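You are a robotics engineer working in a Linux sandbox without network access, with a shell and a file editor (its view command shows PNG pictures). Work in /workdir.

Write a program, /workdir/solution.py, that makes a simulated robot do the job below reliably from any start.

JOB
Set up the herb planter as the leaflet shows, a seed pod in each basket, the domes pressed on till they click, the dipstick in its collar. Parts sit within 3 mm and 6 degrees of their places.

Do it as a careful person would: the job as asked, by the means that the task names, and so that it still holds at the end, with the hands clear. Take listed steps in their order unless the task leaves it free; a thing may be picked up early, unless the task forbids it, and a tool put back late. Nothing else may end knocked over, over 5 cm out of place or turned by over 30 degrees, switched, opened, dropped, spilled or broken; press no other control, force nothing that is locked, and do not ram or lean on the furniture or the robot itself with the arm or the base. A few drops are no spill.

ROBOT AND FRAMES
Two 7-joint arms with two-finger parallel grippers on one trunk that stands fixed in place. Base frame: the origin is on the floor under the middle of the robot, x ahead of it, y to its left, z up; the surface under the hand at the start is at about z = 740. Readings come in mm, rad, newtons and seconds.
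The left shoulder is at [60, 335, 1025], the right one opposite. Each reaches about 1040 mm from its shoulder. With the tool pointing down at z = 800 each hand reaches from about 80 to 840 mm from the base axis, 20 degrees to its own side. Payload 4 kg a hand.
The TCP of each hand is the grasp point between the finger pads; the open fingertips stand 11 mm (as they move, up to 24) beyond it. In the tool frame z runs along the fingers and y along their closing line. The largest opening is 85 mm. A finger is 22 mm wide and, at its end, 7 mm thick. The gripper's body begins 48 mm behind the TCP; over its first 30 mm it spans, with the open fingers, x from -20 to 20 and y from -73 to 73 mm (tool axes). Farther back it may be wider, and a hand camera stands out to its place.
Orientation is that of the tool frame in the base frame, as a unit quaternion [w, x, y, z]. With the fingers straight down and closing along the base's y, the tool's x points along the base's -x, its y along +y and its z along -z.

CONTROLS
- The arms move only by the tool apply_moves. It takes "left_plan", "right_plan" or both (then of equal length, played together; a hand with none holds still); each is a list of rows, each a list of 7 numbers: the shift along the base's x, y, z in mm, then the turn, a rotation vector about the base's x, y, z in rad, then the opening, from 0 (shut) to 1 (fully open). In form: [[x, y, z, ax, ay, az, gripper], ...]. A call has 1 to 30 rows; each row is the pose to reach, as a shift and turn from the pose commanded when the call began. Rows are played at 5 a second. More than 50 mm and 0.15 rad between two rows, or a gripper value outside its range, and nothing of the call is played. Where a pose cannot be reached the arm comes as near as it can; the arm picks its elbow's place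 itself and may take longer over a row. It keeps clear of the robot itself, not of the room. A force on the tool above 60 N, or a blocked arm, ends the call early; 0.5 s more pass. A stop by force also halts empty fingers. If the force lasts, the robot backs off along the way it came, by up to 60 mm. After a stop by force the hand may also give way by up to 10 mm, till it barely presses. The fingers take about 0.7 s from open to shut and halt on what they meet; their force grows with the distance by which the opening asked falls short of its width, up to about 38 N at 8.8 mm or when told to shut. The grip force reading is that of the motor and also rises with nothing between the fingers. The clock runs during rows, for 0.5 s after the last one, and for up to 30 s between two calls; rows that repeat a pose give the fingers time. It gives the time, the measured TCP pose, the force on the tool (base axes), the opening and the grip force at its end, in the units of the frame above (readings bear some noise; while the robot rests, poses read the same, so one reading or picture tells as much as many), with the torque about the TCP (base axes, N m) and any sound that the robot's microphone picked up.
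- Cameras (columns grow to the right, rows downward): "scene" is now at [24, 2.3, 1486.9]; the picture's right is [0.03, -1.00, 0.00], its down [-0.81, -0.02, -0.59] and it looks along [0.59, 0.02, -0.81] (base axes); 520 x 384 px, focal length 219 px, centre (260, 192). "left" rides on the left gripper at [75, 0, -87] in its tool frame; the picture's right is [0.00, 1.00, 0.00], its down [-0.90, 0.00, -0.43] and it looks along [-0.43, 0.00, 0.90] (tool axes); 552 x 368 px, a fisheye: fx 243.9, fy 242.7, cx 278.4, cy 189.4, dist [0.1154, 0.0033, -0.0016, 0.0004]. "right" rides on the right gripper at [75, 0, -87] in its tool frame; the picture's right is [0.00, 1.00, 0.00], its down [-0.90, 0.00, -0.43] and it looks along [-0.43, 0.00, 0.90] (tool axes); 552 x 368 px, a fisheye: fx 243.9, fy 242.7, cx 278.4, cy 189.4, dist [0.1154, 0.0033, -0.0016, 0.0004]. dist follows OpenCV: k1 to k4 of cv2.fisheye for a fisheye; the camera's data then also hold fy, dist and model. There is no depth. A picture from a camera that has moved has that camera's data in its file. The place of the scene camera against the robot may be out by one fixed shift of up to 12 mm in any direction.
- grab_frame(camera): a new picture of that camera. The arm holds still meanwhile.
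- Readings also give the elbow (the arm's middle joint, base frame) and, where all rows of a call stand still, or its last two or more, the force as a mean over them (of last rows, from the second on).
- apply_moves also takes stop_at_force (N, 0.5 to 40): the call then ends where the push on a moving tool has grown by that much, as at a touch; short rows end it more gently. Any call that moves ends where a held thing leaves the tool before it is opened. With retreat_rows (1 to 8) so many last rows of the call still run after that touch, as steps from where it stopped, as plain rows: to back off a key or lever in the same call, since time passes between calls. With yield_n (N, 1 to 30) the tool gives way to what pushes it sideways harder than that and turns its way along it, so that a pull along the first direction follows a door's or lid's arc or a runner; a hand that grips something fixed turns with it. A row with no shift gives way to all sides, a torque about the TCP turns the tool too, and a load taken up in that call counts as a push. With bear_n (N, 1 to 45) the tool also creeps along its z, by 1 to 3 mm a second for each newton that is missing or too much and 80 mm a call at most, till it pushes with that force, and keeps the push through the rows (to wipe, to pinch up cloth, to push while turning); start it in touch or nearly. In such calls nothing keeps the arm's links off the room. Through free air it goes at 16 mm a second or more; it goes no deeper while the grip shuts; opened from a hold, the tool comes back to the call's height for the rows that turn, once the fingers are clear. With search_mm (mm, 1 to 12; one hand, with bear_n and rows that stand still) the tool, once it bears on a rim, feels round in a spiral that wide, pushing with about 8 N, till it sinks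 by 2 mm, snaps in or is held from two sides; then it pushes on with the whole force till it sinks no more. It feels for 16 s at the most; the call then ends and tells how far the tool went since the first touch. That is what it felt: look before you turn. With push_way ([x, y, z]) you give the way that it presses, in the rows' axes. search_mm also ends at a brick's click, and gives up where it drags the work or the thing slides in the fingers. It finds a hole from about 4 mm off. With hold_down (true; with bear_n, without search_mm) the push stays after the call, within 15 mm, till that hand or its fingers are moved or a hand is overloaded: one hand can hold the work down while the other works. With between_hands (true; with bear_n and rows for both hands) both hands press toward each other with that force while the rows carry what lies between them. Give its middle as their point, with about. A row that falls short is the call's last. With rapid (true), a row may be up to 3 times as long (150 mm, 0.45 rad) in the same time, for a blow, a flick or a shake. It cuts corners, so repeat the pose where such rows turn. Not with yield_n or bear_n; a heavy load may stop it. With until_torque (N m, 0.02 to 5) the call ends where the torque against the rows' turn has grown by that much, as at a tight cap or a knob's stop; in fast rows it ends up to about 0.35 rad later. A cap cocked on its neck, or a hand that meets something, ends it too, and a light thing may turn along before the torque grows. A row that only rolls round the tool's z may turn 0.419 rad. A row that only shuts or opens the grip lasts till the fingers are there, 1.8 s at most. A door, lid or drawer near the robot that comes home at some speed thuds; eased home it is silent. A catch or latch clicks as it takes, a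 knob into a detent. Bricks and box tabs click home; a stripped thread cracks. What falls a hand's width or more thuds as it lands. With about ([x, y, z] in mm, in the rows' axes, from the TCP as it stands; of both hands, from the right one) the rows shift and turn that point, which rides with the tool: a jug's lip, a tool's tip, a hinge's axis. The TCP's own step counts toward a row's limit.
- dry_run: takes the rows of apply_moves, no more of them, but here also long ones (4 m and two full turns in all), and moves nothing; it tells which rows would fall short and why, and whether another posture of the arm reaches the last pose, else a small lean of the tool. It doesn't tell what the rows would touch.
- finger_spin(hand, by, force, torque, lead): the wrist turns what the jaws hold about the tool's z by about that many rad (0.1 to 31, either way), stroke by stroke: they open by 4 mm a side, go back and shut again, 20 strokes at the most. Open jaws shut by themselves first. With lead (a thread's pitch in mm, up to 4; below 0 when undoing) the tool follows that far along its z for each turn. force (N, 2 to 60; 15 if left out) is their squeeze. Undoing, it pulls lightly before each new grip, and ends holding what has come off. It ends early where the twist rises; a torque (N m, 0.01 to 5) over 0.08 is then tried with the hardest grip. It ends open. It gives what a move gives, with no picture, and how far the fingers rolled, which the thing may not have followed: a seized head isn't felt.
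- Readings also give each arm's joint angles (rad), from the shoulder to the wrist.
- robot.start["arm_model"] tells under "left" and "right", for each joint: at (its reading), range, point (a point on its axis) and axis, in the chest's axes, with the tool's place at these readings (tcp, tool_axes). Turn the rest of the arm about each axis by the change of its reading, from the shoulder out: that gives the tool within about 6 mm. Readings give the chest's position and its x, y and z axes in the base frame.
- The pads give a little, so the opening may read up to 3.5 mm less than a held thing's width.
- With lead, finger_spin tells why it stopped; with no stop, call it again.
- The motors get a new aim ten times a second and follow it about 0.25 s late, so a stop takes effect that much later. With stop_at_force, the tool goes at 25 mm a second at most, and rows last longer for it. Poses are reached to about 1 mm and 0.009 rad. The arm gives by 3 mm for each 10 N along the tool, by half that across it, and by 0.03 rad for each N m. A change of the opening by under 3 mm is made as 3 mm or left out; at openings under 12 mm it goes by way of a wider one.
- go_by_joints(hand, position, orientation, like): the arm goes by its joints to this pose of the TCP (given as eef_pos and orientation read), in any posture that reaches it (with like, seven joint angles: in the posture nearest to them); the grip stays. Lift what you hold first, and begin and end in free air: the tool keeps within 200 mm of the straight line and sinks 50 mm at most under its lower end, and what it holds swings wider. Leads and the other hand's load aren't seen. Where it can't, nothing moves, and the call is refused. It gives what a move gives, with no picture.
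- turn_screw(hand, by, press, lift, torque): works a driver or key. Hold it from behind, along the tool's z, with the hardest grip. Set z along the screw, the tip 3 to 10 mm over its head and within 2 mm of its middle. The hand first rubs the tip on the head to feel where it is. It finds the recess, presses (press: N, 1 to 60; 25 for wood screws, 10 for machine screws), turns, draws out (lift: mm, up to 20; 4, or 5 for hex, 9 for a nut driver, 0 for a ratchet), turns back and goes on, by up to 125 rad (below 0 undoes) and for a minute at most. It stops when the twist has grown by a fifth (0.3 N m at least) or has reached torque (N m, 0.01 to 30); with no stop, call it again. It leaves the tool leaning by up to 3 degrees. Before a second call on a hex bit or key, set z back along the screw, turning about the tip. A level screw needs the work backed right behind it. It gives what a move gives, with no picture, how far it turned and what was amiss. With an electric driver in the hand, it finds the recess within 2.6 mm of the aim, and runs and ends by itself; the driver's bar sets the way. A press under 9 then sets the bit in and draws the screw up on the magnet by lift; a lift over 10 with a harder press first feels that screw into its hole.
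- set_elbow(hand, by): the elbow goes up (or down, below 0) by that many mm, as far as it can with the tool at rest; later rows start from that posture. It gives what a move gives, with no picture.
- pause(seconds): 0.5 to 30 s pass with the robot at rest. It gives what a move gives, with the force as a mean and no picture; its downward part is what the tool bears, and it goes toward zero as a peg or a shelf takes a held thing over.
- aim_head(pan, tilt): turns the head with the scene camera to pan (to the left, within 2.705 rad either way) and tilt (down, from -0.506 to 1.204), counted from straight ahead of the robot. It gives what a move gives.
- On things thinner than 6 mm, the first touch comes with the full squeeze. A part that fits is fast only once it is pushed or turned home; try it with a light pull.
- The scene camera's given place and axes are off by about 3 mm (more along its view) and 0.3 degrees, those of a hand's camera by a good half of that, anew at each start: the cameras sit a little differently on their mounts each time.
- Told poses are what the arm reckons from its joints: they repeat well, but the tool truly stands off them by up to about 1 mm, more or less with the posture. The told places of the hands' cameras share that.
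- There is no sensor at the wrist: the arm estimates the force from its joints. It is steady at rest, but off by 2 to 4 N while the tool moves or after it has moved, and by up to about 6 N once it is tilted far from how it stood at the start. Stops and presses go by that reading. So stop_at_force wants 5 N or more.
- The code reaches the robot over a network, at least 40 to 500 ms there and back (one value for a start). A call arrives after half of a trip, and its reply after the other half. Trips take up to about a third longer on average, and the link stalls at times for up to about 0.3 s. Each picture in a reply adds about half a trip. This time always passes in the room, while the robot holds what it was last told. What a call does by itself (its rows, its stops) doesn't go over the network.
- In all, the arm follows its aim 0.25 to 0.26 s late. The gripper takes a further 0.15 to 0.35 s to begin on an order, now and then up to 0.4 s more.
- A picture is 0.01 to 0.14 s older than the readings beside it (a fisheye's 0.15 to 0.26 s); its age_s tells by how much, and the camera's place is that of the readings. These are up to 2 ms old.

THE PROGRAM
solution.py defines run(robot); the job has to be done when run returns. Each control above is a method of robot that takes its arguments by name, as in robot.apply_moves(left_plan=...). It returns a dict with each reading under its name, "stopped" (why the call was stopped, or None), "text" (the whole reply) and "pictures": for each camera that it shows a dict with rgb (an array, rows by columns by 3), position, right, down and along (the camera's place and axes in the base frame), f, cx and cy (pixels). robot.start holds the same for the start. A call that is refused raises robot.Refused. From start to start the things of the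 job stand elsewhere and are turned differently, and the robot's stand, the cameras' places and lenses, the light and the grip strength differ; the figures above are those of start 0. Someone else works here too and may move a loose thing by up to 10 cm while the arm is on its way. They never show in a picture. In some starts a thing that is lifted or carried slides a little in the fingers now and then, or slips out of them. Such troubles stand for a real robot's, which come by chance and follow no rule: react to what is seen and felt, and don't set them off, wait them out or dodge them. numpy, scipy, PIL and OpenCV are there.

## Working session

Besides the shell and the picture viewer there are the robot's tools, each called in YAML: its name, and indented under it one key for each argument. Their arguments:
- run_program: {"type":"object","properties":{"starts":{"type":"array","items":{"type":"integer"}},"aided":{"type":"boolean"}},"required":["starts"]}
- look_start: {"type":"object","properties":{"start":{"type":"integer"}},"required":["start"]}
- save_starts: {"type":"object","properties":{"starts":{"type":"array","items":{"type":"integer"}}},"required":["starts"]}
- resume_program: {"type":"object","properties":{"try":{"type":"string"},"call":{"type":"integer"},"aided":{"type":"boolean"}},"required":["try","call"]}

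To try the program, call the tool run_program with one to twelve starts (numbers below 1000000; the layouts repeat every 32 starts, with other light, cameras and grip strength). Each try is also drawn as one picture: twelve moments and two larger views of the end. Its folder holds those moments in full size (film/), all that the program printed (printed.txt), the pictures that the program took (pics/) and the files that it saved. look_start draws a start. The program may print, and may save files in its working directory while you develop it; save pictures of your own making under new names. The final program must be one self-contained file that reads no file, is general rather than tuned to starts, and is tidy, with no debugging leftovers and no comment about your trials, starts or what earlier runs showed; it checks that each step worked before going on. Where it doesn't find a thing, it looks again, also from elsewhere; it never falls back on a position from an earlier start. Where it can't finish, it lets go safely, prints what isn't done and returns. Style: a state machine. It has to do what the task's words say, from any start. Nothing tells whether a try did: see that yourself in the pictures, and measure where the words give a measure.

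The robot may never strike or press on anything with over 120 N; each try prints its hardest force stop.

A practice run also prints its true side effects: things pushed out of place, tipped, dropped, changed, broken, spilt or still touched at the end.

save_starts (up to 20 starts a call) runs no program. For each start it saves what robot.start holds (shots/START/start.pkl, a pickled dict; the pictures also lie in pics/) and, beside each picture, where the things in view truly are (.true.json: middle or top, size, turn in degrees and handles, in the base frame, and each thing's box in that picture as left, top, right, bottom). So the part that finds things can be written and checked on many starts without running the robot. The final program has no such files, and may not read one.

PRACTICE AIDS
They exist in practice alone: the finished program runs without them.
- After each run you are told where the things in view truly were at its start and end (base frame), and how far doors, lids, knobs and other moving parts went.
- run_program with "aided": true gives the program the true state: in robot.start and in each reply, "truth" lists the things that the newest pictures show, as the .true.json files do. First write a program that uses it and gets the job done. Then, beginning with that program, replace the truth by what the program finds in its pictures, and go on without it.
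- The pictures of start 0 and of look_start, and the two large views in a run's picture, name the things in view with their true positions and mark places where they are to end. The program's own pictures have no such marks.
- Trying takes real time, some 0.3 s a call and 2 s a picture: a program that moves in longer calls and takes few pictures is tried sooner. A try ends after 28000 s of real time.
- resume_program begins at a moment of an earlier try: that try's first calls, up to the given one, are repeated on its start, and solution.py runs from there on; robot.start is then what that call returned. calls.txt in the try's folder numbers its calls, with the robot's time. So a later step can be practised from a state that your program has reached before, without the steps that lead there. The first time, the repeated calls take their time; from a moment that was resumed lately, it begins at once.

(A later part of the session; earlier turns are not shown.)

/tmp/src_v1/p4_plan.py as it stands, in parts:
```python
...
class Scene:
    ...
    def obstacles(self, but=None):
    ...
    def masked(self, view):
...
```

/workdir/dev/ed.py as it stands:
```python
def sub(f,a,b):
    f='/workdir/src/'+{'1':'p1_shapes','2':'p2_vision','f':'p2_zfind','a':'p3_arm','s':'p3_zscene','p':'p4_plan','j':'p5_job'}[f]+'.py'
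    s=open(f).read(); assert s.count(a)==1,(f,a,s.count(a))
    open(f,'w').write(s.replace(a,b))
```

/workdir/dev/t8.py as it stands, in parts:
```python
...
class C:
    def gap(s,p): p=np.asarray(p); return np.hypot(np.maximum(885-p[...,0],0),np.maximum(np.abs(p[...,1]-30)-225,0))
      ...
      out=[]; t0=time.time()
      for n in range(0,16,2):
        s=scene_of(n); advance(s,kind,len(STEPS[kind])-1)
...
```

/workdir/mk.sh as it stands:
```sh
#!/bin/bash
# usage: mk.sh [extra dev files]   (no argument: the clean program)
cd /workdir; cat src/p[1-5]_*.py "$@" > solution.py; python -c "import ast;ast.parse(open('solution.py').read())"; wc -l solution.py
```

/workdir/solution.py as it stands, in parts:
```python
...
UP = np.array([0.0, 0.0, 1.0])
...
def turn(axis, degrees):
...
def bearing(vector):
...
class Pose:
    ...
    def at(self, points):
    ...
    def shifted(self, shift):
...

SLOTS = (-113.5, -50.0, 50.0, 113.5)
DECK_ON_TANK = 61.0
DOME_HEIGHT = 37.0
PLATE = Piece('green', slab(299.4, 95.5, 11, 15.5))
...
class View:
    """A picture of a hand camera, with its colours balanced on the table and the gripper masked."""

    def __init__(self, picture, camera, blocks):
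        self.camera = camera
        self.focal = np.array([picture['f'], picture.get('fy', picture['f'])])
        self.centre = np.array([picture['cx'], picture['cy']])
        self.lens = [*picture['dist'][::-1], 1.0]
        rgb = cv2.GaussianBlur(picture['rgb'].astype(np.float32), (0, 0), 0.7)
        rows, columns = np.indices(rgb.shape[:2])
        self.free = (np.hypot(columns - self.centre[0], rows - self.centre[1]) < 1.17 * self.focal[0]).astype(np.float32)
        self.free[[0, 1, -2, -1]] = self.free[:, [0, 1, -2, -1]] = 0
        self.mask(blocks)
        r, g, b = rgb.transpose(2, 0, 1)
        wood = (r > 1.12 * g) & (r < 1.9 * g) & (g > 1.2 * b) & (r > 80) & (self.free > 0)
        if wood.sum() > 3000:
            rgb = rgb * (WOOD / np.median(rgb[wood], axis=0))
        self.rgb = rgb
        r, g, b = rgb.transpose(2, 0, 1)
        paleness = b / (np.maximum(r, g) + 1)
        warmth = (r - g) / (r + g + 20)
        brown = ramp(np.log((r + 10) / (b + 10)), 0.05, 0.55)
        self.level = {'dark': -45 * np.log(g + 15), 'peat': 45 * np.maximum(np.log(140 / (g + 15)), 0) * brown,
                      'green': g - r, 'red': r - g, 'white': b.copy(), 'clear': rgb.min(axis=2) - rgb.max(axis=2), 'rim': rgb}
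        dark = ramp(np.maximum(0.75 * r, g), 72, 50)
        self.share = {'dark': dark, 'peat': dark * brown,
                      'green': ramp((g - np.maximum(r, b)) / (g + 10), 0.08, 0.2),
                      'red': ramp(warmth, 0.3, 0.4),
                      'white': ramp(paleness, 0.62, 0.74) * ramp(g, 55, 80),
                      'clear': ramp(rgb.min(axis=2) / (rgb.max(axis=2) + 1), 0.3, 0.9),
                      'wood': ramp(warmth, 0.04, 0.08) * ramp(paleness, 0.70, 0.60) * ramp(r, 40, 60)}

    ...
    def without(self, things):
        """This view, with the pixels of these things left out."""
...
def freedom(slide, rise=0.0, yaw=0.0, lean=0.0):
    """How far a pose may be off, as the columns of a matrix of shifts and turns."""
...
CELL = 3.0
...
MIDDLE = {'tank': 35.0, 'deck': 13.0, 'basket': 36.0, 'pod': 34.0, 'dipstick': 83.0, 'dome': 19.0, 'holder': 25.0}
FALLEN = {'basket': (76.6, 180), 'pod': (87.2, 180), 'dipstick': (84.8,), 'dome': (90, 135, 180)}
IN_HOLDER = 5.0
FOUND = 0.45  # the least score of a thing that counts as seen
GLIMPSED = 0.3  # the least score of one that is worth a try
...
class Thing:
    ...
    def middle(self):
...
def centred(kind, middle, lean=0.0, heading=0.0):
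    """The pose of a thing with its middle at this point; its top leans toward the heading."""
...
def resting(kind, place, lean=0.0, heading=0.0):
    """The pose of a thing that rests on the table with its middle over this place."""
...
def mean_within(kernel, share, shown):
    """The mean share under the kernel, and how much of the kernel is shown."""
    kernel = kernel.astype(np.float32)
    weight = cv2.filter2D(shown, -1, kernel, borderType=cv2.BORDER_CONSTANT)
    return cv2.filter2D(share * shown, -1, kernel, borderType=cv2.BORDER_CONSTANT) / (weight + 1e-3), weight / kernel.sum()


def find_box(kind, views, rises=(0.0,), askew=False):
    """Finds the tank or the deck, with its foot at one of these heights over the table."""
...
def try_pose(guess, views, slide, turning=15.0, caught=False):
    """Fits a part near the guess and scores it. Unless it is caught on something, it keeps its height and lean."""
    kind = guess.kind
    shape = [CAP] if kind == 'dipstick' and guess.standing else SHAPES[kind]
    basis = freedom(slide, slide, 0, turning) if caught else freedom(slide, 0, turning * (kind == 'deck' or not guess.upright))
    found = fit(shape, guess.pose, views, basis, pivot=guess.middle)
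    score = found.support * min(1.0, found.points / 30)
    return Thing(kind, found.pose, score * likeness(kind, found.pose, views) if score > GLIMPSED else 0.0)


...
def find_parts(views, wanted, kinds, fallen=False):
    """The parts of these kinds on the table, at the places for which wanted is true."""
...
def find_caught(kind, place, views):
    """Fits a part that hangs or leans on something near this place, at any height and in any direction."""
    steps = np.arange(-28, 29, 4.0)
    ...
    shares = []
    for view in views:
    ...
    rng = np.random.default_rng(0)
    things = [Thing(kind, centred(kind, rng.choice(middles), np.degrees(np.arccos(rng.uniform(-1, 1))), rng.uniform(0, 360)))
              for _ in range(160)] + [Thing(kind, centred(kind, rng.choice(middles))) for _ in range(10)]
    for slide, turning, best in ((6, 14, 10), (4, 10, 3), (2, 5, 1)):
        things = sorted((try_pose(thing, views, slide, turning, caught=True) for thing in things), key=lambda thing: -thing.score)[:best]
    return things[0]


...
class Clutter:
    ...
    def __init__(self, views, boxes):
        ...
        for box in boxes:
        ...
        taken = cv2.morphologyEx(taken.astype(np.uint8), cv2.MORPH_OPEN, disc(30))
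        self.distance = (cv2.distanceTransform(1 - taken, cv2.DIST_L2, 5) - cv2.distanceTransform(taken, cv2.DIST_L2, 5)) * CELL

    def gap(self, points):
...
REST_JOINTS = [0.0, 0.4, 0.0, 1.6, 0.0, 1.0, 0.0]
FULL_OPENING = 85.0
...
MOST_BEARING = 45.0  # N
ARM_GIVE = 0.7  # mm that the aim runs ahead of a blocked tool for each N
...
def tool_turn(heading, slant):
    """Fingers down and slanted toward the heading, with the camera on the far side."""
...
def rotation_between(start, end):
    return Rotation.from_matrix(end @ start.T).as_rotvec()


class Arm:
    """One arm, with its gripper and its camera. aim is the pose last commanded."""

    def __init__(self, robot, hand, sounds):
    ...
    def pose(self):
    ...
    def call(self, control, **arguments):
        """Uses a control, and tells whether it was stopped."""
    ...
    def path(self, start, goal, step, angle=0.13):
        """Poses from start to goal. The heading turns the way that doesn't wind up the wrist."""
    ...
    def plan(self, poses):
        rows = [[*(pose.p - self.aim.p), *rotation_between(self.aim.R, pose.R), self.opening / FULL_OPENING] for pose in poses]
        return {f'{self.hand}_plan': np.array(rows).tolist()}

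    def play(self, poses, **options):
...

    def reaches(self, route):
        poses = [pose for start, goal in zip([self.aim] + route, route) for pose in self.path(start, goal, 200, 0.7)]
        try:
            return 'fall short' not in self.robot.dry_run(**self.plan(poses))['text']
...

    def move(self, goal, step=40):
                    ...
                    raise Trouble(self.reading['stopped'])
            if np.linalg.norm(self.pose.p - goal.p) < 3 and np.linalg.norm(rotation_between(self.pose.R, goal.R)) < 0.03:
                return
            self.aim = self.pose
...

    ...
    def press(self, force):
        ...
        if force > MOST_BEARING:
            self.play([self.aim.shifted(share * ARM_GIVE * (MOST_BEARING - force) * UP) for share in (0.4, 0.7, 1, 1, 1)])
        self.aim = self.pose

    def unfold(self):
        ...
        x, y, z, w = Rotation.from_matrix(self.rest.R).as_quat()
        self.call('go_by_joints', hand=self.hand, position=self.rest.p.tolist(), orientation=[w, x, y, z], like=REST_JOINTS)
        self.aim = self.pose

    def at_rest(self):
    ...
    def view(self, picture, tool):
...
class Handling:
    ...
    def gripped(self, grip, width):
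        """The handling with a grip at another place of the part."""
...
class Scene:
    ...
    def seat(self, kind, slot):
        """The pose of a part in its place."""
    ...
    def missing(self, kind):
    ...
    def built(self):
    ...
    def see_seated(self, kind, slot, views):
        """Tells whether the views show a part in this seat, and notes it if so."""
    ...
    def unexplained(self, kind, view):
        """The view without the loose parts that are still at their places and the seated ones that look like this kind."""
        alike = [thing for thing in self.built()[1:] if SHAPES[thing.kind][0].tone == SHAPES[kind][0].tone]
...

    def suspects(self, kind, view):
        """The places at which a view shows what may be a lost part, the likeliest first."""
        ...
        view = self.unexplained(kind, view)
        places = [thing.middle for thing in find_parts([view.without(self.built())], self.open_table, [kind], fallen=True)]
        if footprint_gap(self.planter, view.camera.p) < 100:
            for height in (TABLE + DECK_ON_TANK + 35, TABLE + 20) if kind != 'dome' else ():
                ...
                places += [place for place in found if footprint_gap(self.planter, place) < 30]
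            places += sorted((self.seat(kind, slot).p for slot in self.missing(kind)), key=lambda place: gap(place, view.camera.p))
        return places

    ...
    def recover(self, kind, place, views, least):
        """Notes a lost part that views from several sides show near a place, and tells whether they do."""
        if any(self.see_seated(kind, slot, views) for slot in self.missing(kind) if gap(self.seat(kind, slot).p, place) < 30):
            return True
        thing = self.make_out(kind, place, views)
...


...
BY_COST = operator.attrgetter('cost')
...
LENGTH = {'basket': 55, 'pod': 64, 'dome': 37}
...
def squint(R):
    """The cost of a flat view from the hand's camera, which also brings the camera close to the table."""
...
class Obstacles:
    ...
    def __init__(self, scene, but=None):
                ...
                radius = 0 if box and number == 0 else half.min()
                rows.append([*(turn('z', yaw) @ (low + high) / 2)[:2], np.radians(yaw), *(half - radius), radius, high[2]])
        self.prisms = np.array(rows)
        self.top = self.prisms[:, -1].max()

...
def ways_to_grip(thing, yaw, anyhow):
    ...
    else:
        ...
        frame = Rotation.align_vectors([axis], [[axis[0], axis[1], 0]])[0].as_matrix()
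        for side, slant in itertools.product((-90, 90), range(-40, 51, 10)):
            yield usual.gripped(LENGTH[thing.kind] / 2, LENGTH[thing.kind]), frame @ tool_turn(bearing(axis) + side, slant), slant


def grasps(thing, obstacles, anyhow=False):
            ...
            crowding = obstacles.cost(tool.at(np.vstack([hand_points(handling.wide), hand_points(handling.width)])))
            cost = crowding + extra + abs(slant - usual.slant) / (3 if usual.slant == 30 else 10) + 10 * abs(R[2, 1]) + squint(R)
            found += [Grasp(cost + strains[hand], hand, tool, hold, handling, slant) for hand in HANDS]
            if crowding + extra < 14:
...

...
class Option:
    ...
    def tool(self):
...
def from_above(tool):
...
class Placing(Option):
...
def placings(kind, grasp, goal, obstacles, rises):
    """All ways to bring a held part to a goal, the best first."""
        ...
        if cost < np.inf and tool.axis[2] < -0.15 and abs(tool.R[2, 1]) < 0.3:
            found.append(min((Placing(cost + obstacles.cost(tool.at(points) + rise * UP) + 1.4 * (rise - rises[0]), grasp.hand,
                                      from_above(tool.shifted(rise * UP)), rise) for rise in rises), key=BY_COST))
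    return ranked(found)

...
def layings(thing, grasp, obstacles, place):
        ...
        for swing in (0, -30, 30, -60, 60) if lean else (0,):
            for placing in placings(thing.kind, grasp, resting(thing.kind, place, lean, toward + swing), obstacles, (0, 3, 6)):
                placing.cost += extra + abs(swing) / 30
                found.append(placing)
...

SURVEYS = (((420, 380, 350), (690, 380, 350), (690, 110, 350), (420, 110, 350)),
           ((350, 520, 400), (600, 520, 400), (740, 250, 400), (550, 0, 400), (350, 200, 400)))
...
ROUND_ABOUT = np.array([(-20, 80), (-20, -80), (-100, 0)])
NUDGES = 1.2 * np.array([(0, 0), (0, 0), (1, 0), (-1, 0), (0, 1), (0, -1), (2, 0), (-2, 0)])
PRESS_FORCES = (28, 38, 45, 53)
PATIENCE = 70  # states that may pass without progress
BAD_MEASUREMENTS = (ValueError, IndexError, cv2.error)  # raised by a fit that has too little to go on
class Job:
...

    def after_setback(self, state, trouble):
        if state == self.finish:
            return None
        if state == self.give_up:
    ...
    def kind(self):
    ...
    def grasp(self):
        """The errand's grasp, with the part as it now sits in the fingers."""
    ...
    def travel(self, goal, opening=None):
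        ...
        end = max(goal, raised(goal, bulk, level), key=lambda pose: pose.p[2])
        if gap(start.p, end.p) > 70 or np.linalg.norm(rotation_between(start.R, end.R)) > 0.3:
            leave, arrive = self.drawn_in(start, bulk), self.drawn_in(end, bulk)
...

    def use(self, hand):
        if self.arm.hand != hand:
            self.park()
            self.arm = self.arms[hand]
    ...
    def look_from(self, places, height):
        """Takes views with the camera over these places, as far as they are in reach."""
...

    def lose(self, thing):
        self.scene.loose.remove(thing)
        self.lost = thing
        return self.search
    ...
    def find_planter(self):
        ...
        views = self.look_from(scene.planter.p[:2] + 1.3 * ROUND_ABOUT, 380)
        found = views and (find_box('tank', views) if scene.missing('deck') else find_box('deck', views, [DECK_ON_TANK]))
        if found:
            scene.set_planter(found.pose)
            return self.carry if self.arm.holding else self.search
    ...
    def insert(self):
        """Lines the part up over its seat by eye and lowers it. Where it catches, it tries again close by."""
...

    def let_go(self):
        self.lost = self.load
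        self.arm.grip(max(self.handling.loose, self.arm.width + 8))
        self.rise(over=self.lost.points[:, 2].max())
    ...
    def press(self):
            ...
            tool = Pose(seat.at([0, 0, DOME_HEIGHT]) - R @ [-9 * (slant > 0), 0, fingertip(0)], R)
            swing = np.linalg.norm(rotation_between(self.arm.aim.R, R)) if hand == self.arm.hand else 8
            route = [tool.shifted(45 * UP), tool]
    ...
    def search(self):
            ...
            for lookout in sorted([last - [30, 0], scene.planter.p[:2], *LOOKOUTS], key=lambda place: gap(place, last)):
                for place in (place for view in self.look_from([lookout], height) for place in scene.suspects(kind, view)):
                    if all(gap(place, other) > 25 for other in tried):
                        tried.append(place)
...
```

```bash
cd /workdir && cp -r src /tmp/src_018 && cat > /tmp/e.py <<'E'
import sys; sys.path.insert(0,'dev')
from ed import sub
sub('2',"""        self.free = (np.hypot(columns - self.centre[0], rows - self.centre[1]) < 1.17 * self.focal[0]).astype(np.float32)
""","""        radius = np.hypot(columns - self.centre[0], rows - self.centre[1])
        self.free = (radius < 1.17 * self.focal[0]).astype(np.float32)
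""")
sub('2',"""        self.level = {'dark': -45 * np.log(g + 15), 'peat': 45 * np.maximum(np.log(140 / (g + 15)), 0) * brown,
                      'green': g - r, 'red': r - g, 'white': b.copy(), 'clear': rgb.min(axis=2) - rgb.max(axis=2), 'rim': rgb}
""","""        self.level = {'dark': -45 * np.log(g + 15), 'peat': 45 * np.maximum(np.log(140 / (g + 15)), 0) * brown,
                      'green': g - r, 'red': r - g, 'white': b.copy(),
                      'clear': rgb.min(axis=2) - rgb.max(axis=2), 'rim': rgb}
""")
sub('2','''    """A picture of a hand camera, with its colours balanced on the table and the gripper masked."""
''','''    """A picture of a hand camera, with its colours balanced on the table and the gripper masked.

    For each tone, level is an image that falls at the edge of a thing of that tone, and share tells
    from 0 to 1 how much a pixel looks like it. free is 1 where the picture may be used.
    """
''')
sub('f',"""    return cv2.filter2D(share * shown, -1, kernel, borderType=cv2.BORDER_CONSTANT) / (weight + 1e-3), weight / kernel.sum()
""","""    total = cv2.filter2D(share * shown, -1, kernel, borderType=cv2.BORDER_CONSTANT)
    return total / (weight + 1e-3), weight / kernel.sum()
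""")
sub('f',"""    basis = freedom(slide, slide, 0, turning) if caught else freedom(slide, 0, turning * (kind == 'deck' or not guess.upright))
""","""    yaw = turning if kind == 'deck' or not guess.upright else 0
    basis = freedom(slide, slide, 0, turning) if caught else freedom(slide, 0, yaw)
""")
sub('f',"""    things = [Thing(kind, centred(kind, rng.choice(middles), np.degrees(np.arccos(rng.uniform(-1, 1))), rng.uniform(0, 360)))
              for _ in range(160)] + [Thing(kind, centred(kind, rng.choice(middles))) for _ in range(10)]
    for slide, turning, best in ((6, 14, 10), (4, 10, 3), (2, 5, 1)):
        things = sorted((try_pose(thing, views, slide, turning, caught=True) for thing in things), key=lambda thing: -thing.score)[:best]
""","""    poses = [centred(kind, rng.choice(middles), np.degrees(np.arccos(rng.uniform(-1, 1))), rng.uniform(0, 360))
             for _ in range(160)] + [centred(kind, rng.choice(middles)) for _ in range(10)]
    things = [Thing(kind, pose) for pose in poses]
    for slide, turning, best in ((6, 14, 10), (4, 10, 3), (2, 5, 1)):
        things = [try_pose(thing, views, slide, turning, caught=True) for thing in things]
        things = sorted(things, key=lambda thing: -thing.score)[:best]
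""")
sub('f',"""        self.distance = (cv2.distanceTransform(1 - taken, cv2.DIST_L2, 5) - cv2.distanceTransform(taken, cv2.DIST_L2, 5)) * CELL
""","""        outside, inside = (cv2.distanceTransform(area, cv2.DIST_L2, 5) for area in (1 - taken, taken))
        self.distance = (outside - inside) * CELL
""")
sub('a',"""        rows = [[*(pose.p - self.aim.p), *rotation_between(self.aim.R, pose.R), self.opening / FULL_OPENING] for pose in poses]
""","""        gripper = self.opening / FULL_OPENING
        rows = [[*(pose.p - self.aim.p), *rotation_between(self.aim.R, pose.R), gripper] for pose in poses]
""")
sub('a',"""            if np.linalg.norm(self.pose.p - goal.p) < 3 and np.linalg.norm(rotation_between(self.pose.R, goal.R)) < 0.03:
""","""            if np.linalg.norm(self.pose.p - goal.p) < 3 and radians_between(self.pose.R, goal.R) < 0.03:
""")
sub('a',"""    return Rotation.from_matrix(end @ start.T).as_rotvec()
""","""    return Rotation.from_matrix(end @ start.T).as_rotvec()


def radians_between(start, end):
    return np.linalg.norm(rotation_between(start, end))
""")
sub('j',"np.linalg.norm(rotation_between(start.R, end.R)) > 0.3","radians_between(start.R, end.R) > 0.3")
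sub('j',"np.linalg.norm(rotation_between(self.arm.aim.R, R)) if","radians_between(self.arm.aim.R, R) if")
sub('a',"""            self.play([self.aim.shifted(share * ARM_GIVE * (MOST_BEARING - force) * UP) for share in (0.4, 0.7, 1, 1, 1)])
""","""            depth = ARM_GIVE * (force - MOST_BEARING)
            self.play([self.aim.shifted(-share * depth * UP) for share in (0.4, 0.7, 1, 1, 1)])
""")
sub('a',"""        self.call('go_by_joints', hand=self.hand, position=self.rest.p.tolist(), orientation=[w, x, y, z], like=REST_JOINTS)
""","""        self.call('go_by_joints', hand=self.hand, position=self.rest.p.tolist(), orientation=[w, x, y, z],
                  like=REST_JOINTS)
""")
sub('s','''"""The view without the loose parts that are still at their places and the seated ones that look like this kind."""''',
 '''"""The view without the loose parts that are still in place and the seated ones that look like this kind."""''')
sub('s',"""        places = [thing.middle for thing in find_parts([view.without(self.built())], self.open_table, [kind], fallen=True)]
""","""        table = view.without(self.built())
        places = [thing.middle for thing in find_parts([table], self.open_table, [kind], fallen=True)]
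""")
sub('s',"""            places += sorted((self.seat(kind, slot).p for slot in self.missing(kind)), key=lambda place: gap(place, view.camera.p))
""","""            seats = [self.seat(kind, slot).p for slot in self.missing(kind)]
            places += sorted(seats, key=lambda place: gap(place, view.camera.p))
""")
sub('s',"""        if any(self.see_seated(kind, slot, views) for slot in self.missing(kind) if gap(self.seat(kind, slot).p, place) < 30):
""","""        slots = [slot for slot in self.missing(kind) if gap(self.seat(kind, slot).p, place) < 30]
        if any(self.see_seated(kind, slot, views) for slot in slots):
""")
sub('p',"""                rows.append([*(turn('z', yaw) @ (low + high) / 2)[:2], np.radians(yaw), *(half - radius), radius, high[2]])
""","""                middle = turn('z', yaw) @ (low + high) / 2
                rows.append([*middle[:2], np.radians(yaw), *(half - radius), radius, high[2]])
""")
sub('p',"""        for side, slant in itertools.product((-90, 90), range(-40, 51, 10)):
            yield usual.gripped(LENGTH[thing.kind] / 2, LENGTH[thing.kind]), frame @ tool_turn(bearing(axis) + side, slant), slant
""","""        by_its_ends = usual.gripped(LENGTH[thing.kind] / 2, LENGTH[thing.kind])
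        for side, slant in itertools.product((-90, 90), range(-40, 51, 10)):
            yield by_its_ends, frame @ tool_turn(bearing(axis) + side, slant), slant
""")
sub('p',"""            cost = crowding + extra + abs(slant - usual.slant) / (3 if usual.slant == 30 else 10) + 10 * abs(R[2, 1]) + squint(R)
""","""            oddness = abs(slant - usual.slant) / (3 if usual.slant == 30 else 10) + 10 * abs(R[2, 1])
            cost = crowding + extra + oddness + squint(R)
""")
sub('p',"""            found.append(min((Placing(cost + obstacles.cost(tool.at(points) + rise * UP) + 1.4 * (rise - rises[0]), grasp.hand,
                                      from_above(tool.shifted(rise * UP)), rise) for rise in rises), key=BY_COST))
""","""            extra, rise = min((obstacles.cost(tool.at(points) + rise * UP) + 1.4 * (rise - rises[0]), rise)
                              for rise in rises)
            found.append(Placing(cost + extra, grasp.hand, from_above(tool.shifted(rise * UP)), rise))
""")
sub('p',"""            for placing in placings(thing.kind, grasp, resting(thing.kind, place, lean, toward + swing), obstacles, (0, 3, 6)):
""","""            goal = resting(thing.kind, place, lean, toward + swing)
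            for placing in placings(thing.kind, grasp, goal, obstacles, (0, 3, 6)):
""")
sub('j',"""        found = views and (find_box('tank', views) if scene.missing('deck') else find_box('deck', views, [DECK_ON_TANK]))
        if found:
""","""        kind, rise = ('tank', 0.0) if scene.missing('deck') else ('deck', DECK_ON_TANK)
        if views and (found := find_box(kind, views, [rise])):
""")
sub('j',"""                for place in (place for view in self.look_from([lookout], height) for place in scene.suspects(kind, view)):
""","""                overview = self.look_from([lookout], height)
                for place in scene.suspects(kind, overview[0]) if overview else ():
""")
sub('j',"""    def after_setback(self, state, trouble):
""","""    def after_setback(self, state, trouble):
        \"\"\"The state that follows one that went wrong.\"\"\"
""")
sub('j',"""    def use(self, hand):
""","""    def use(self, hand):
        \"\"\"Changes to this hand; the other one waits in its rest pose.\"\"\"
""")
sub('j',"""    def lose(self, thing):
""","""    def lose(self, thing):
        \"\"\"Forgets where a part was, and gives the state that looks for it.\"\"\"
""")
sub('j',"""    def let_go(self):
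""","""    def let_go(self):
        \"\"\"Opens the fingers and rises clear. The part counts as lost till a view shows it.\"\"\"
""")
sub('a',"""    def reaches(self, route):
""","""    def reaches(self, route):
        \"\"\"Tells by a dry run whether the arm can go through these poses.\"\"\"
""")
sub('j',"""SURVEYS = (((420""","""# Places of a hand's camera: x, y to the hand's own side, and height over the table.
SURVEYS = (((420""")
sub('j',"""NUDGES = 1.2 * np.array([(0, 0), (0, 0), (1, 0), (-1, 0), (0, 1), (0, -1), (2, 0), (-2, 0)])
PRESS_FORCES = (28, 38, 45, 53)
""","""NUDGES = 1.2 * np.array([(0, 0), (0, 0), (1, 0), (-1, 0), (0, 1), (0, -1), (2, 0), (-2, 0)])  # aims round a seat
PRESS_FORCES = (28, 38, 45, 53)  # N
""")
sub('f',"""FALLEN = {'basket': (76.6, 180), 'pod': (87.2, 180), 'dipstick': (84.8,), 'dome': (90, 135, 180)}
IN_HOLDER = 5.0
""","""FALLEN = {'basket': (76.6, 180), 'pod': (87.2, 180), 'dipstick': (84.8,), 'dome': (90, 135, 180)}  # leans at rest
IN_HOLDER = 5.0  # how high the dipstick's foot stands in its holder
""")
sub('1',"""SLOTS = (-113.5, -50.0, 50.0, 113.5)
DECK_ON_TANK = 61.0
""","""SLOTS = (-113.5, -50.0, 50.0, 113.5)  # the holes, along the deck
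DECK_ON_TANK = 61.0  # the height of the seated deck's foot over the table
""")
E
python /tmp/e.py && ./mk.sh && awk 'length>120{print FILENAME": "FNR}' solution.py; sed -i 's/for n in range(0,16,2)/for n in range(0,16,8)/' dev/t8.py; python dev/t8.py; cd dev; timeout 400 python ev.py 2>&1 | tail -15
```

```text
1713 solution.py
basket 76.6 60 c32 | De10>76 c26 1
basket 180 D150>76 c67 | D150>76 c62 7
pod 87.2 De10>87 c24 | 70 c36 4
pod 180 De-120>87 c47 | De-180>180 c135 6
dipstick 84.8 60 c25 | De-70>84 c31 1
dome 90 60 c34 | D60>0 c26 2
dome 135 D130>89 c63 | D110>89 c54 3
dome 180 D-120>89 c78 | D-120>90 c82 4
 POS 011t35 384 pod ([547.0, 50.0, 847.0], 0) score 0.26 err 2 lean 3
 POS 011t40 78 basket ([597.0, 153.0, 827.0], 49) score 0.57 err 8 lean 16
 POS 014t67 479 basket ([519.0, -266.0, 760.0], 78) score 0.45 err 3 lean 2
 POS 014t72 85 basket ([599.0, 154.0, 828.0], 54) score 0.26 err 51 lean 70
 POS 014t72 97 basket ([599.0, 154.0, 828.0], 54) score 0.51 err 12 lean 23
 POS 014t73 323 pod ([603.0, 41.0, 847.0], 0) score 0.42 err 28 lean 105
 POS 014t73 496 pod ([570.0, -94.0, 753.0], 86) score 0.43 err 7 lean 17
 NEG 011t37 359 pod 0.30 [566. 212. 796.]
 NEG 014t69 319 basket 0.24 [542. 146. 786.]
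 NEG 014t72 145 basket 0.23 [601. 108. 814.]
 NEG 014t67 384 basket 0.22 [ 596. -114.  791.]
 NEG 014t64 145 basket 0.21 [370.  40. 790.]
 NEG 014t69 307 basket 0.19 [538. 158. 787.]
 NEG 014t67 158 basket 0.18 [ 591. -113.  797.]
 NEG 014t67 253 basket 0.18 [610. -47. 793.]
```

```bash
cd /workdir && ./mk.sh && cp solution.py /workdir/dev/clean_v1.py && md5sum solution.py; grep -nE "open\(|truth|pickle|harness" solution.py
```

```text
1713 solution.py
3e92cda85711f6aff693601b970bfbd7  solution.py
```

run_program:
  starts: [99,100,101,102,103,104]

```text
start 99: the program ran to its end; ended at 607 s after 445 calls; force stops 0; side effects: none; picture: runs/019_start99/film.png
truly, at the start (base frame, mm): planter tank middle [595.0, 0.0, 775.0], turned -90.0 degrees; planter deck middle [750.0, 22.0, 758.0], turned 101.0 degrees; net basket middle [465.0, -12.0, 767.0], turned 102.0 degrees; peat seed pod middle [718.0, 369.0, 772.0], turned -28.0 degrees; net basket middle [474.0, 168.0, 767.0], turned -172.0 degrees; peat seed pod middle [427.0, 54.0, 772.0], turned -40.0 degrees; net basket middle [410.0, -306.0, 767.0], turned 120.0 degrees; peat seed pod middle [835.0, -211.0, 772.0], turned -115.0 degrees; net basket middle [827.0, -408.0, 767.0], turned -5.0 degrees; peat seed pod middle [514.0, -209.0, 772.0], turned -168.0 degrees; water dipstick middle [586.0, -275.0, 790.0], turned -115.0 degrees; seedling dome middle [783.0, 375.0, 758.0], turned -99.0 degrees; seedling dome middle [729.0, 238.0, 758.0], turned -179.0 degrees; seedling dome middle [743.0, -184.0, 758.0], turned -137.0 degrees; seedling dome middle [721.0, -292.0, 758.0], turned -129.0 degrees; dipstick holder middle [586.0, -275.0, 765.0], turned -115.0 degrees
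truly, at the end (base frame, mm): planter tank middle [596.0, 0.0, 775.0], turned -90.0 degrees; planter deck middle [596.0, 0.0, 819.0], turned 90.0 degrees; net basket middle [596.0, 51.0, 800.0], turned 121.0 degrees; peat seed pod middle [597.0, 113.0, 809.0], turned -42.0 degrees; net basket middle [597.0, 114.0, 800.0], turned 173.0 degrees; peat seed pod middle [596.0, 49.0, 809.0], turned -57.0 degrees; net basket middle [597.0, -114.0, 800.0], turned 150.0 degrees; peat seed pod middle [596.0, -50.0, 809.0], turned -83.0 degrees; net basket middle [595.0, -51.0, 800.0], turned 60.0 degrees; peat seed pod middle [597.0, -114.0, 809.0], turned -150.0 degrees; water dipstick middle [596.0, 0.0, 807.0], turned -85.0 degrees; seedling dome middle [596.0, 51.0, 837.0], turned -159.0 degrees; seedling dome middle [597.0, 114.0, 837.0], turned 166.0 degrees; seedling dome middle [597.0, -114.0, 837.0], turned -122.0 degrees; seedling dome middle [595.0, -51.0, 837.0], turned -84.0 degrees; dipstick holder middle [586.0, -275.0, 765.0], turned -115.0 degrees
The planter is set up.

start 100: the program ran to its end; ended at 668 s after 456 calls; force stops 0; side effects: none; picture: runs/019_start100/film.png
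truly, at the start (base frame, mm): planter tank middle [644.0, -63.0, 775.0], turned -91.0 degrees; planter deck middle [790.0, -12.0, 758.0], turned -88.0 degrees; net basket middle [501.0, 333.0, 767.0], turned 86.0 degrees; peat seed pod middle [616.0, 277.0, 772.0], turned 49.0 degrees; net basket middle [645.0, 176.0, 767.0], turned -176.0 degrees; peat seed pod middle [759.0, 208.0, 772.0], turned -178.0 degrees; net basket middle [522.0, 12.0, 767.0], turned 112.0 degrees; peat seed pod middle [811.0, -319.0, 772.0], turned 129.0 degrees; net basket middle [661.0, -308.0, 767.0], turned -104.0 degrees; peat seed pod middle [734.0, -252.0, 772.0], turned 123.0 degrees; water dipstick middle [661.0, -444.0, 790.0], turned -123.0 degrees; seedling dome middle [765.0, 266.0, 758.0], turned -160.0 degrees; seedling dome middle [695.0, 392.0, 758.0], turned -37.0 degrees; seedling dome middle [452.0, -207.0, 758.0], turned 117.0 degrees; seedling dome middle [535.0, -331.0, 758.0], turned -37.0 degrees; dipstick holder middle [661.0, -445.0, 765.0], turned -123.0 degrees
truly, at the end (base frame, mm): planter tank middle [644.0, -63.0, 775.0], turned -91.0 degrees; planter deck middle [645.0, -64.0, 819.0], turned -91.0 degrees; net basket middle [644.0, -14.0, 800.0], turned 56.0 degrees; peat seed pod middle [645.0, 51.0, 809.0], turned 20.0 degrees; net basket middle [646.0, 51.0, 800.0], turned 168.0 degrees; peat seed pod middle [643.0, -13.0, 809.0], turned 165.0 degrees; net basket middle [644.0, -113.0, 800.0], turned 112.0 degrees; peat seed pod middle [643.0, -113.0, 809.0], turned 176.0 degrees; net basket middle [643.0, -178.0, 800.0], turned -92.0 degrees; peat seed pod middle [643.0, -177.0, 809.0], turned 123.0 degrees; water dipstick middle [645.0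, -64.0, 807.0], turned -77.0 degrees; seedling dome middle [646.0, 51.0, 837.0], turned -174.0 degrees; seedling dome middle [644.0, -14.0, 837.0], turned -97.0 degrees; seedling dome middle [644.0, -113.0, 837.0], turned 133.0 degrees; seedling dome middle [643.0, -178.0, 837.0], turned -53.0 degrees; dipstick holder middle [661.0, -445.0, 765.0], turned -123.0 degrees
The planter is set up.

start 101: the program ran to its end; ended at 621 s after 578 calls; force stops 0; side effects: none; picture: runs/019_start101/film.png
truly, at the start (base frame, mm): planter tank middle [519.0, 101.0, 775.0], turned -109.0 degrees; planter deck middle [713.0, 50.0, 758.0], turned 75.0 degrees; net basket middle [768.0, 331.0, 767.0], turned -54.0 degrees; peat seed pod middle [569.0, 310.0, 772.0], turned 95.0 degrees; net basket middle [682.0, 309.0, 767.0], turned -79.0 degrees; peat seed pod middle [654.0, 513.0, 772.0], turned -65.0 degrees; net basket middle [450.0, -207.0, 767.0], turned -158.0 degrees; peat seed pod middle [519.0, -112.0, 772.0], turned -13.0 degrees; net basket middle [709.0, -225.0, 767.0], turned 120.0 degrees; peat seed pod middle [829.0, -236.0, 772.0], turned -113.0 degrees; water dipstick middle [644.0, -323.0, 790.0], turned -77.0 degrees; seedling dome middle [731.0, 449.0, 758.0], turned -166.0 degrees; seedling dome middle [462.0, 369.0, 758.0], turned 157.0 degrees; seedling dome middle [766.0, -315.0, 758.0], turned 8.0 degrees; seedling dome middle [624.0, -187.0, 758.0], turned -2.0 degrees; dipstick holder middle [644.0, -324.0, 765.0], turned -77.0 degrees
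truly, at the end (base frame, mm): planter tank middle [519.0, 101.0, 775.0], turned -109.0 degrees; planter deck middle [519.0, 101.0, 819.0], turned 71.0 degrees; net basket middle [535.0, 148.0, 800.0], turned -118.0 degrees; peat seed pod middle [555.0, 207.0, 809.0], turned 76.0 degrees; net basket middle [555.0, 208.0, 800.0], turned -94.0 degrees; peat seed pod middle [535.0, 148.0, 809.0], turned -108.0 degrees; net basket middle [482.0, -6.0, 800.0], turned -129.0 degrees; peat seed pod middle [481.0, -5.0, 809.0], turned -3.0 degrees; net basket middle [502.0, 53.0, 800.0], turned 158.0 degrees; peat seed pod middle [502.0, 52.0, 809.0], turned -52.0 degrees; water dipstick middle [520.0, 101.0, 807.0], turned -30.0 degrees; seedling dome middle [535.0, 148.0, 837.0], turned 104.0 degrees; seedling dome middle [555.0, 208.0, 837.0], turned 156.0 degrees; seedling dome middle [502.0, 53.0, 837.0], turned 37.0 degrees; seedling dome middle [482.0, -6.0, 837.0], turned 11.0 degrees; dipstick holder middle [644.0, -324.0, 765.0], turned -77.0 degrees
The planter is set up.

start 102: the program ran to its end; ended at 558 s after 452 calls; force stops 0; side effects: none; picture: runs/019_start102/film.png
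truly, at the start (base frame, mm): planter tank middle [600.0, -78.0, 775.0], turned -95.0 degrees; planter deck middle [735.0, -94.0, 758.0], turned -90.0 degrees; net basket middle [461.0, 100.0, 767.0], turned -147.0 degrees; peat seed pod middle [444.0, -43.0, 772.0], turned 130.0 degrees; net basket middle [700.0, 132.0, 767.0], turned 84.0 degrees; peat seed pod middle [421.0, 214.0, 772.0], turned 112.0 degrees; net basket middle [635.0, -294.0, 767.0], turned 117.0 degrees; peat seed pod middle [461.0, -504.0, 772.0], turned -21.0 degrees; net basket middle [436.0, -118.0, 767.0], turned 48.0 degrees; peat seed pod middle [564.0, -267.0, 772.0], turned 94.0 degrees; water dipstick middle [649.0, -453.0, 790.0], turned -118.0 degrees; seedling dome middle [585.0, 234.0, 758.0], turned 17.0 degrees; seedling dome middle [897.0, 217.0, 758.0], turned 161.0 degrees; seedling dome middle [555.0, -369.0, 758.0], turned -15.0 degrees; seedling dome middle [461.0, -266.0, 758.0], turned -4.0 degrees; dipstick holder middle [649.0, -453.0, 765.0], turned -118.0 degrees
truly, at the end (base frame, mm): planter tank middle [601.0, -78.0, 775.0], turned -95.0 degrees; planter deck middle [602.0, -77.0, 819.0], turned -95.0 degrees; net basket middle [611.0, 38.0, 800.0], turned -144.0 degrees; peat seed pod middle [605.0, -27.0, 809.0], turned 142.0 degrees; net basket middle [606.0, -26.0, 800.0], turned 73.0 degrees; peat seed pod middle [612.0, 37.0, 809.0], turned 98.0 degrees; net basket middle [592.0, -190.0, 800.0], turned 113.0 degrees; peat seed pod middle [596.0, -125.0, 809.0], turned 28.0 degrees; net basket middle [597.0, -126.0, 800.0], turned 50.0 degrees; peat seed pod middle [591.0, -190.0, 809.0], turned 82.0 degrees; water dipstick middle [602.0, -77.0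, 807.0], turned -87.0 degrees; seedling dome middle [611.0, 38.0, 837.0], turned 17.0 degrees; seedling dome middle [606.0, -26.0, 837.0], turned 73.0 degrees; seedling dome middle [592.0, -190.0, 837.0], turned -16.0 degrees; seedling dome middle [597.0, -126.0, 837.0], turned -5.0 degrees; dipstick holder middle [649.0, -453.0, 765.0], turned -118.0 degrees
The planter is set up.

start 103: the program ran to its end; ended at 766 s after 570 calls; force stops 0; side effects: none; picture: runs/019_start103/film.png
truly, at the start (base frame, mm): planter tank middle [513.0, 75.0, 775.0], turned -2.0 degrees; planter deck middle [789.0, 85.0, 758.0], turned -94.0 degrees; net basket middle [740.0, 478.0, 767.0], turned 111.0 degrees; peat seed pod middle [612.0, 207.0, 772.0], turned -86.0 degrees; net basket middle [684.0, 214.0, 767.0], turned -25.0 degrees; peat seed pod middle [510.0, 239.0, 772.0], turned -72.0 degrees; net basket middle [533.0, -65.0, 767.0], turned -26.0 degrees; peat seed pod middle [675.0, -359.0, 772.0], turned -78.0 degrees; net basket middle [670.0, -97.0, 767.0], turned -64.0 degrees; peat seed pod middle [878.0, -198.0, 772.0], turned -133.0 degrees; water dipstick middle [711.0, -273.0, 790.0], turned -88.0 degrees; seedling dome middle [764.0, 282.0, 758.0], turned 92.0 degrees; seedling dome middle [655.0, 447.0, 758.0], turned 175.0 degrees; seedling dome middle [784.0, -172.0, 758.0], turned 54.0 degrees; seedling dome middle [611.0, -196.0, 758.0], turned 34.0 degrees; dipstick holder middle [711.0, -273.0, 765.0], turned -88.0 degrees
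truly, at the end (base frame, mm): planter tank middle [513.0, 74.0, 775.0], turned -2.0 degrees; planter deck middle [514.0, 75.0, 819.0], turned 178.0 degrees; net basket middle [463.0, 76.0, 800.0], turned 83.0 degrees; peat seed pod middle [628.0, 72.0, 809.0], turned -115.0 degrees; net basket middle [627.0, 71.0, 800.0], turned -39.0 degrees; peat seed pod middle [400.0, 80.0, 809.0], turned -91.0 degrees; net basket middle [400.0, 79.0, 800.0], turned -14.0 degrees; peat seed pod middle [563.0, 73.0, 809.0], turned -61.0 degrees; net basket middle [564.0, 74.0, 800.0], turned -93.0 degrees; peat seed pod middle [463.0, 76.0, 809.0], turned -90.0 degrees; water dipstick middle [514.0, 74.0, 807.0], turned -43.0 degrees; seedling dome middle [400.0, 79.0, 837.0], turned 47.0 degrees; seedling dome middle [564.0, 74.0, 837.0], turned -139.0 degrees; seedling dome middle [627.0, 71.0, 837.0], turned 112.0 degrees; seedling dome middle [463.0, 76.0, 837.0], turned -89.0 degrees; dipstick holder middle [711.0, -273.0, 765.0], turned -88.0 degrees
Setback: the part slipped out of the fingers
The planter is set up.

start 104: the program ran to its end; ended at 521 s after 453 calls; force stops 0; side effects: none; picture: runs/019_start104/film.png
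truly, at the start (base frame, mm): planter tank middle [601.0, 48.0, 775.0], turned -86.0 degrees; planter deck middle [730.0, 50.0, 758.0], turned -90.0 degrees; net basket middle [491.0, 347.0, 767.0], turned -163.0 degrees; peat seed pod middle [756.0, 242.0, 772.0], turned 100.0 degrees; net basket middle [737.0, 326.0, 767.0], turned 8.0 degrees; peat seed pod middle [436.0, 151.0, 772.0], turned 68.0 degrees; net basket middle [493.0, -175.0, 767.0], turned 170.0 degrees; peat seed pod middle [811.0, 96.0, 772.0], turned -84.0 degrees; net basket middle [540.0, -290.0, 767.0], turned 163.0 degrees; peat seed pod middle [528.0, -408.0, 772.0], turned 132.0 degrees; water dipstick middle [740.0, -332.0, 790.0], turned -79.0 degrees; seedling dome middle [645.0, 412.0, 758.0], turned 19.0 degrees; seedling dome middle [625.0, 256.0, 758.0], turned -144.0 degrees; seedling dome middle [702.0, -196.0, 758.0], turned -35.0 degrees; seedling dome middle [620.0, -191.0, 758.0], turned 146.0 degrees; dipstick holder middle [740.0, -332.0, 765.0], turned -79.0 degrees
truly, at the end (base frame, mm): planter tank middle [602.0, 48.0, 775.0], turned -86.0 degrees; planter deck middle [603.0, 48.0, 819.0], turned -86.0 degrees; net basket middle [595.0, 162.0, 800.0], turned -180.0 degrees; peat seed pod middle [594.0, 162.0, 809.0], turned 85.0 degrees; net basket middle [598.0, 99.0, 800.0], turned -19.0 degrees; peat seed pod middle [598.0, 98.0, 809.0], turned 67.0 degrees; net basket middle [610.0, -66.0, 800.0], turned 169.0 degrees; peat seed pod middle [607.0, -1.0, 809.0], turned -36.0 degrees; net basket middle [606.0, -1.0, 800.0], turned -168.0 degrees; peat seed pod middle [611.0, -66.0, 809.0], turned 166.0 degrees; water dipstick middle [602.0, 48.0, 807.0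], turned -37.0 degrees; seedling dome middle [598.0, 99.0, 837.0], turned -26.0 degrees; seedling dome middle [595.0, 162.0, 837.0], turned -144.0 degrees; seedling dome middle [606.0, -1.0, 837.0], turned 10.0 degrees; seedling dome middle [610.0, -66.0, 837.0], turned 145.0 degrees; dipstick holder middle [740.0, -332.0, 765.0], turned -79.0 degrees
The planter is set up.
```

View /workdir/runs/019_start103/film.png

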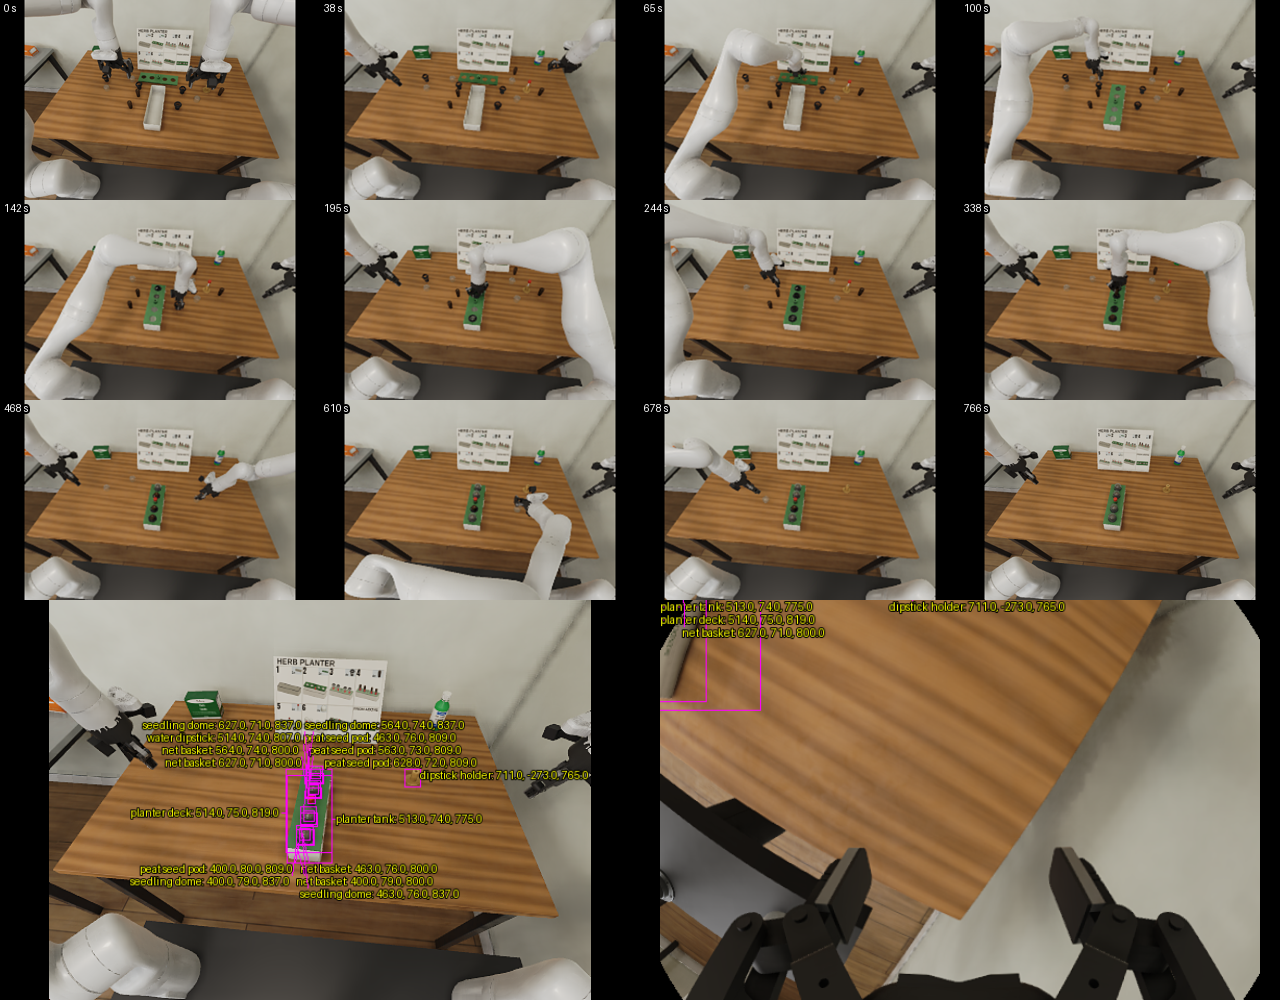

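```bash
cd /workdir; ls runs/019_start103 runs/019_start103/film; cat runs/019_start103/printed.txt
```

```text
runs/019_start103:
calls.txt
film
film.png
pics
printed.txt
solution.py

runs/019_start103/film:
00_0s.png
01_38s.png
02_65s.png
03_100s.png
04_142s.png
05_195s.png
06_244s.png
07_338s.png
08_468s.png
09_610s.png
10_678s.png
11_766s.png
Setback: the part slipped out of the fingers
The planter is set up.
```

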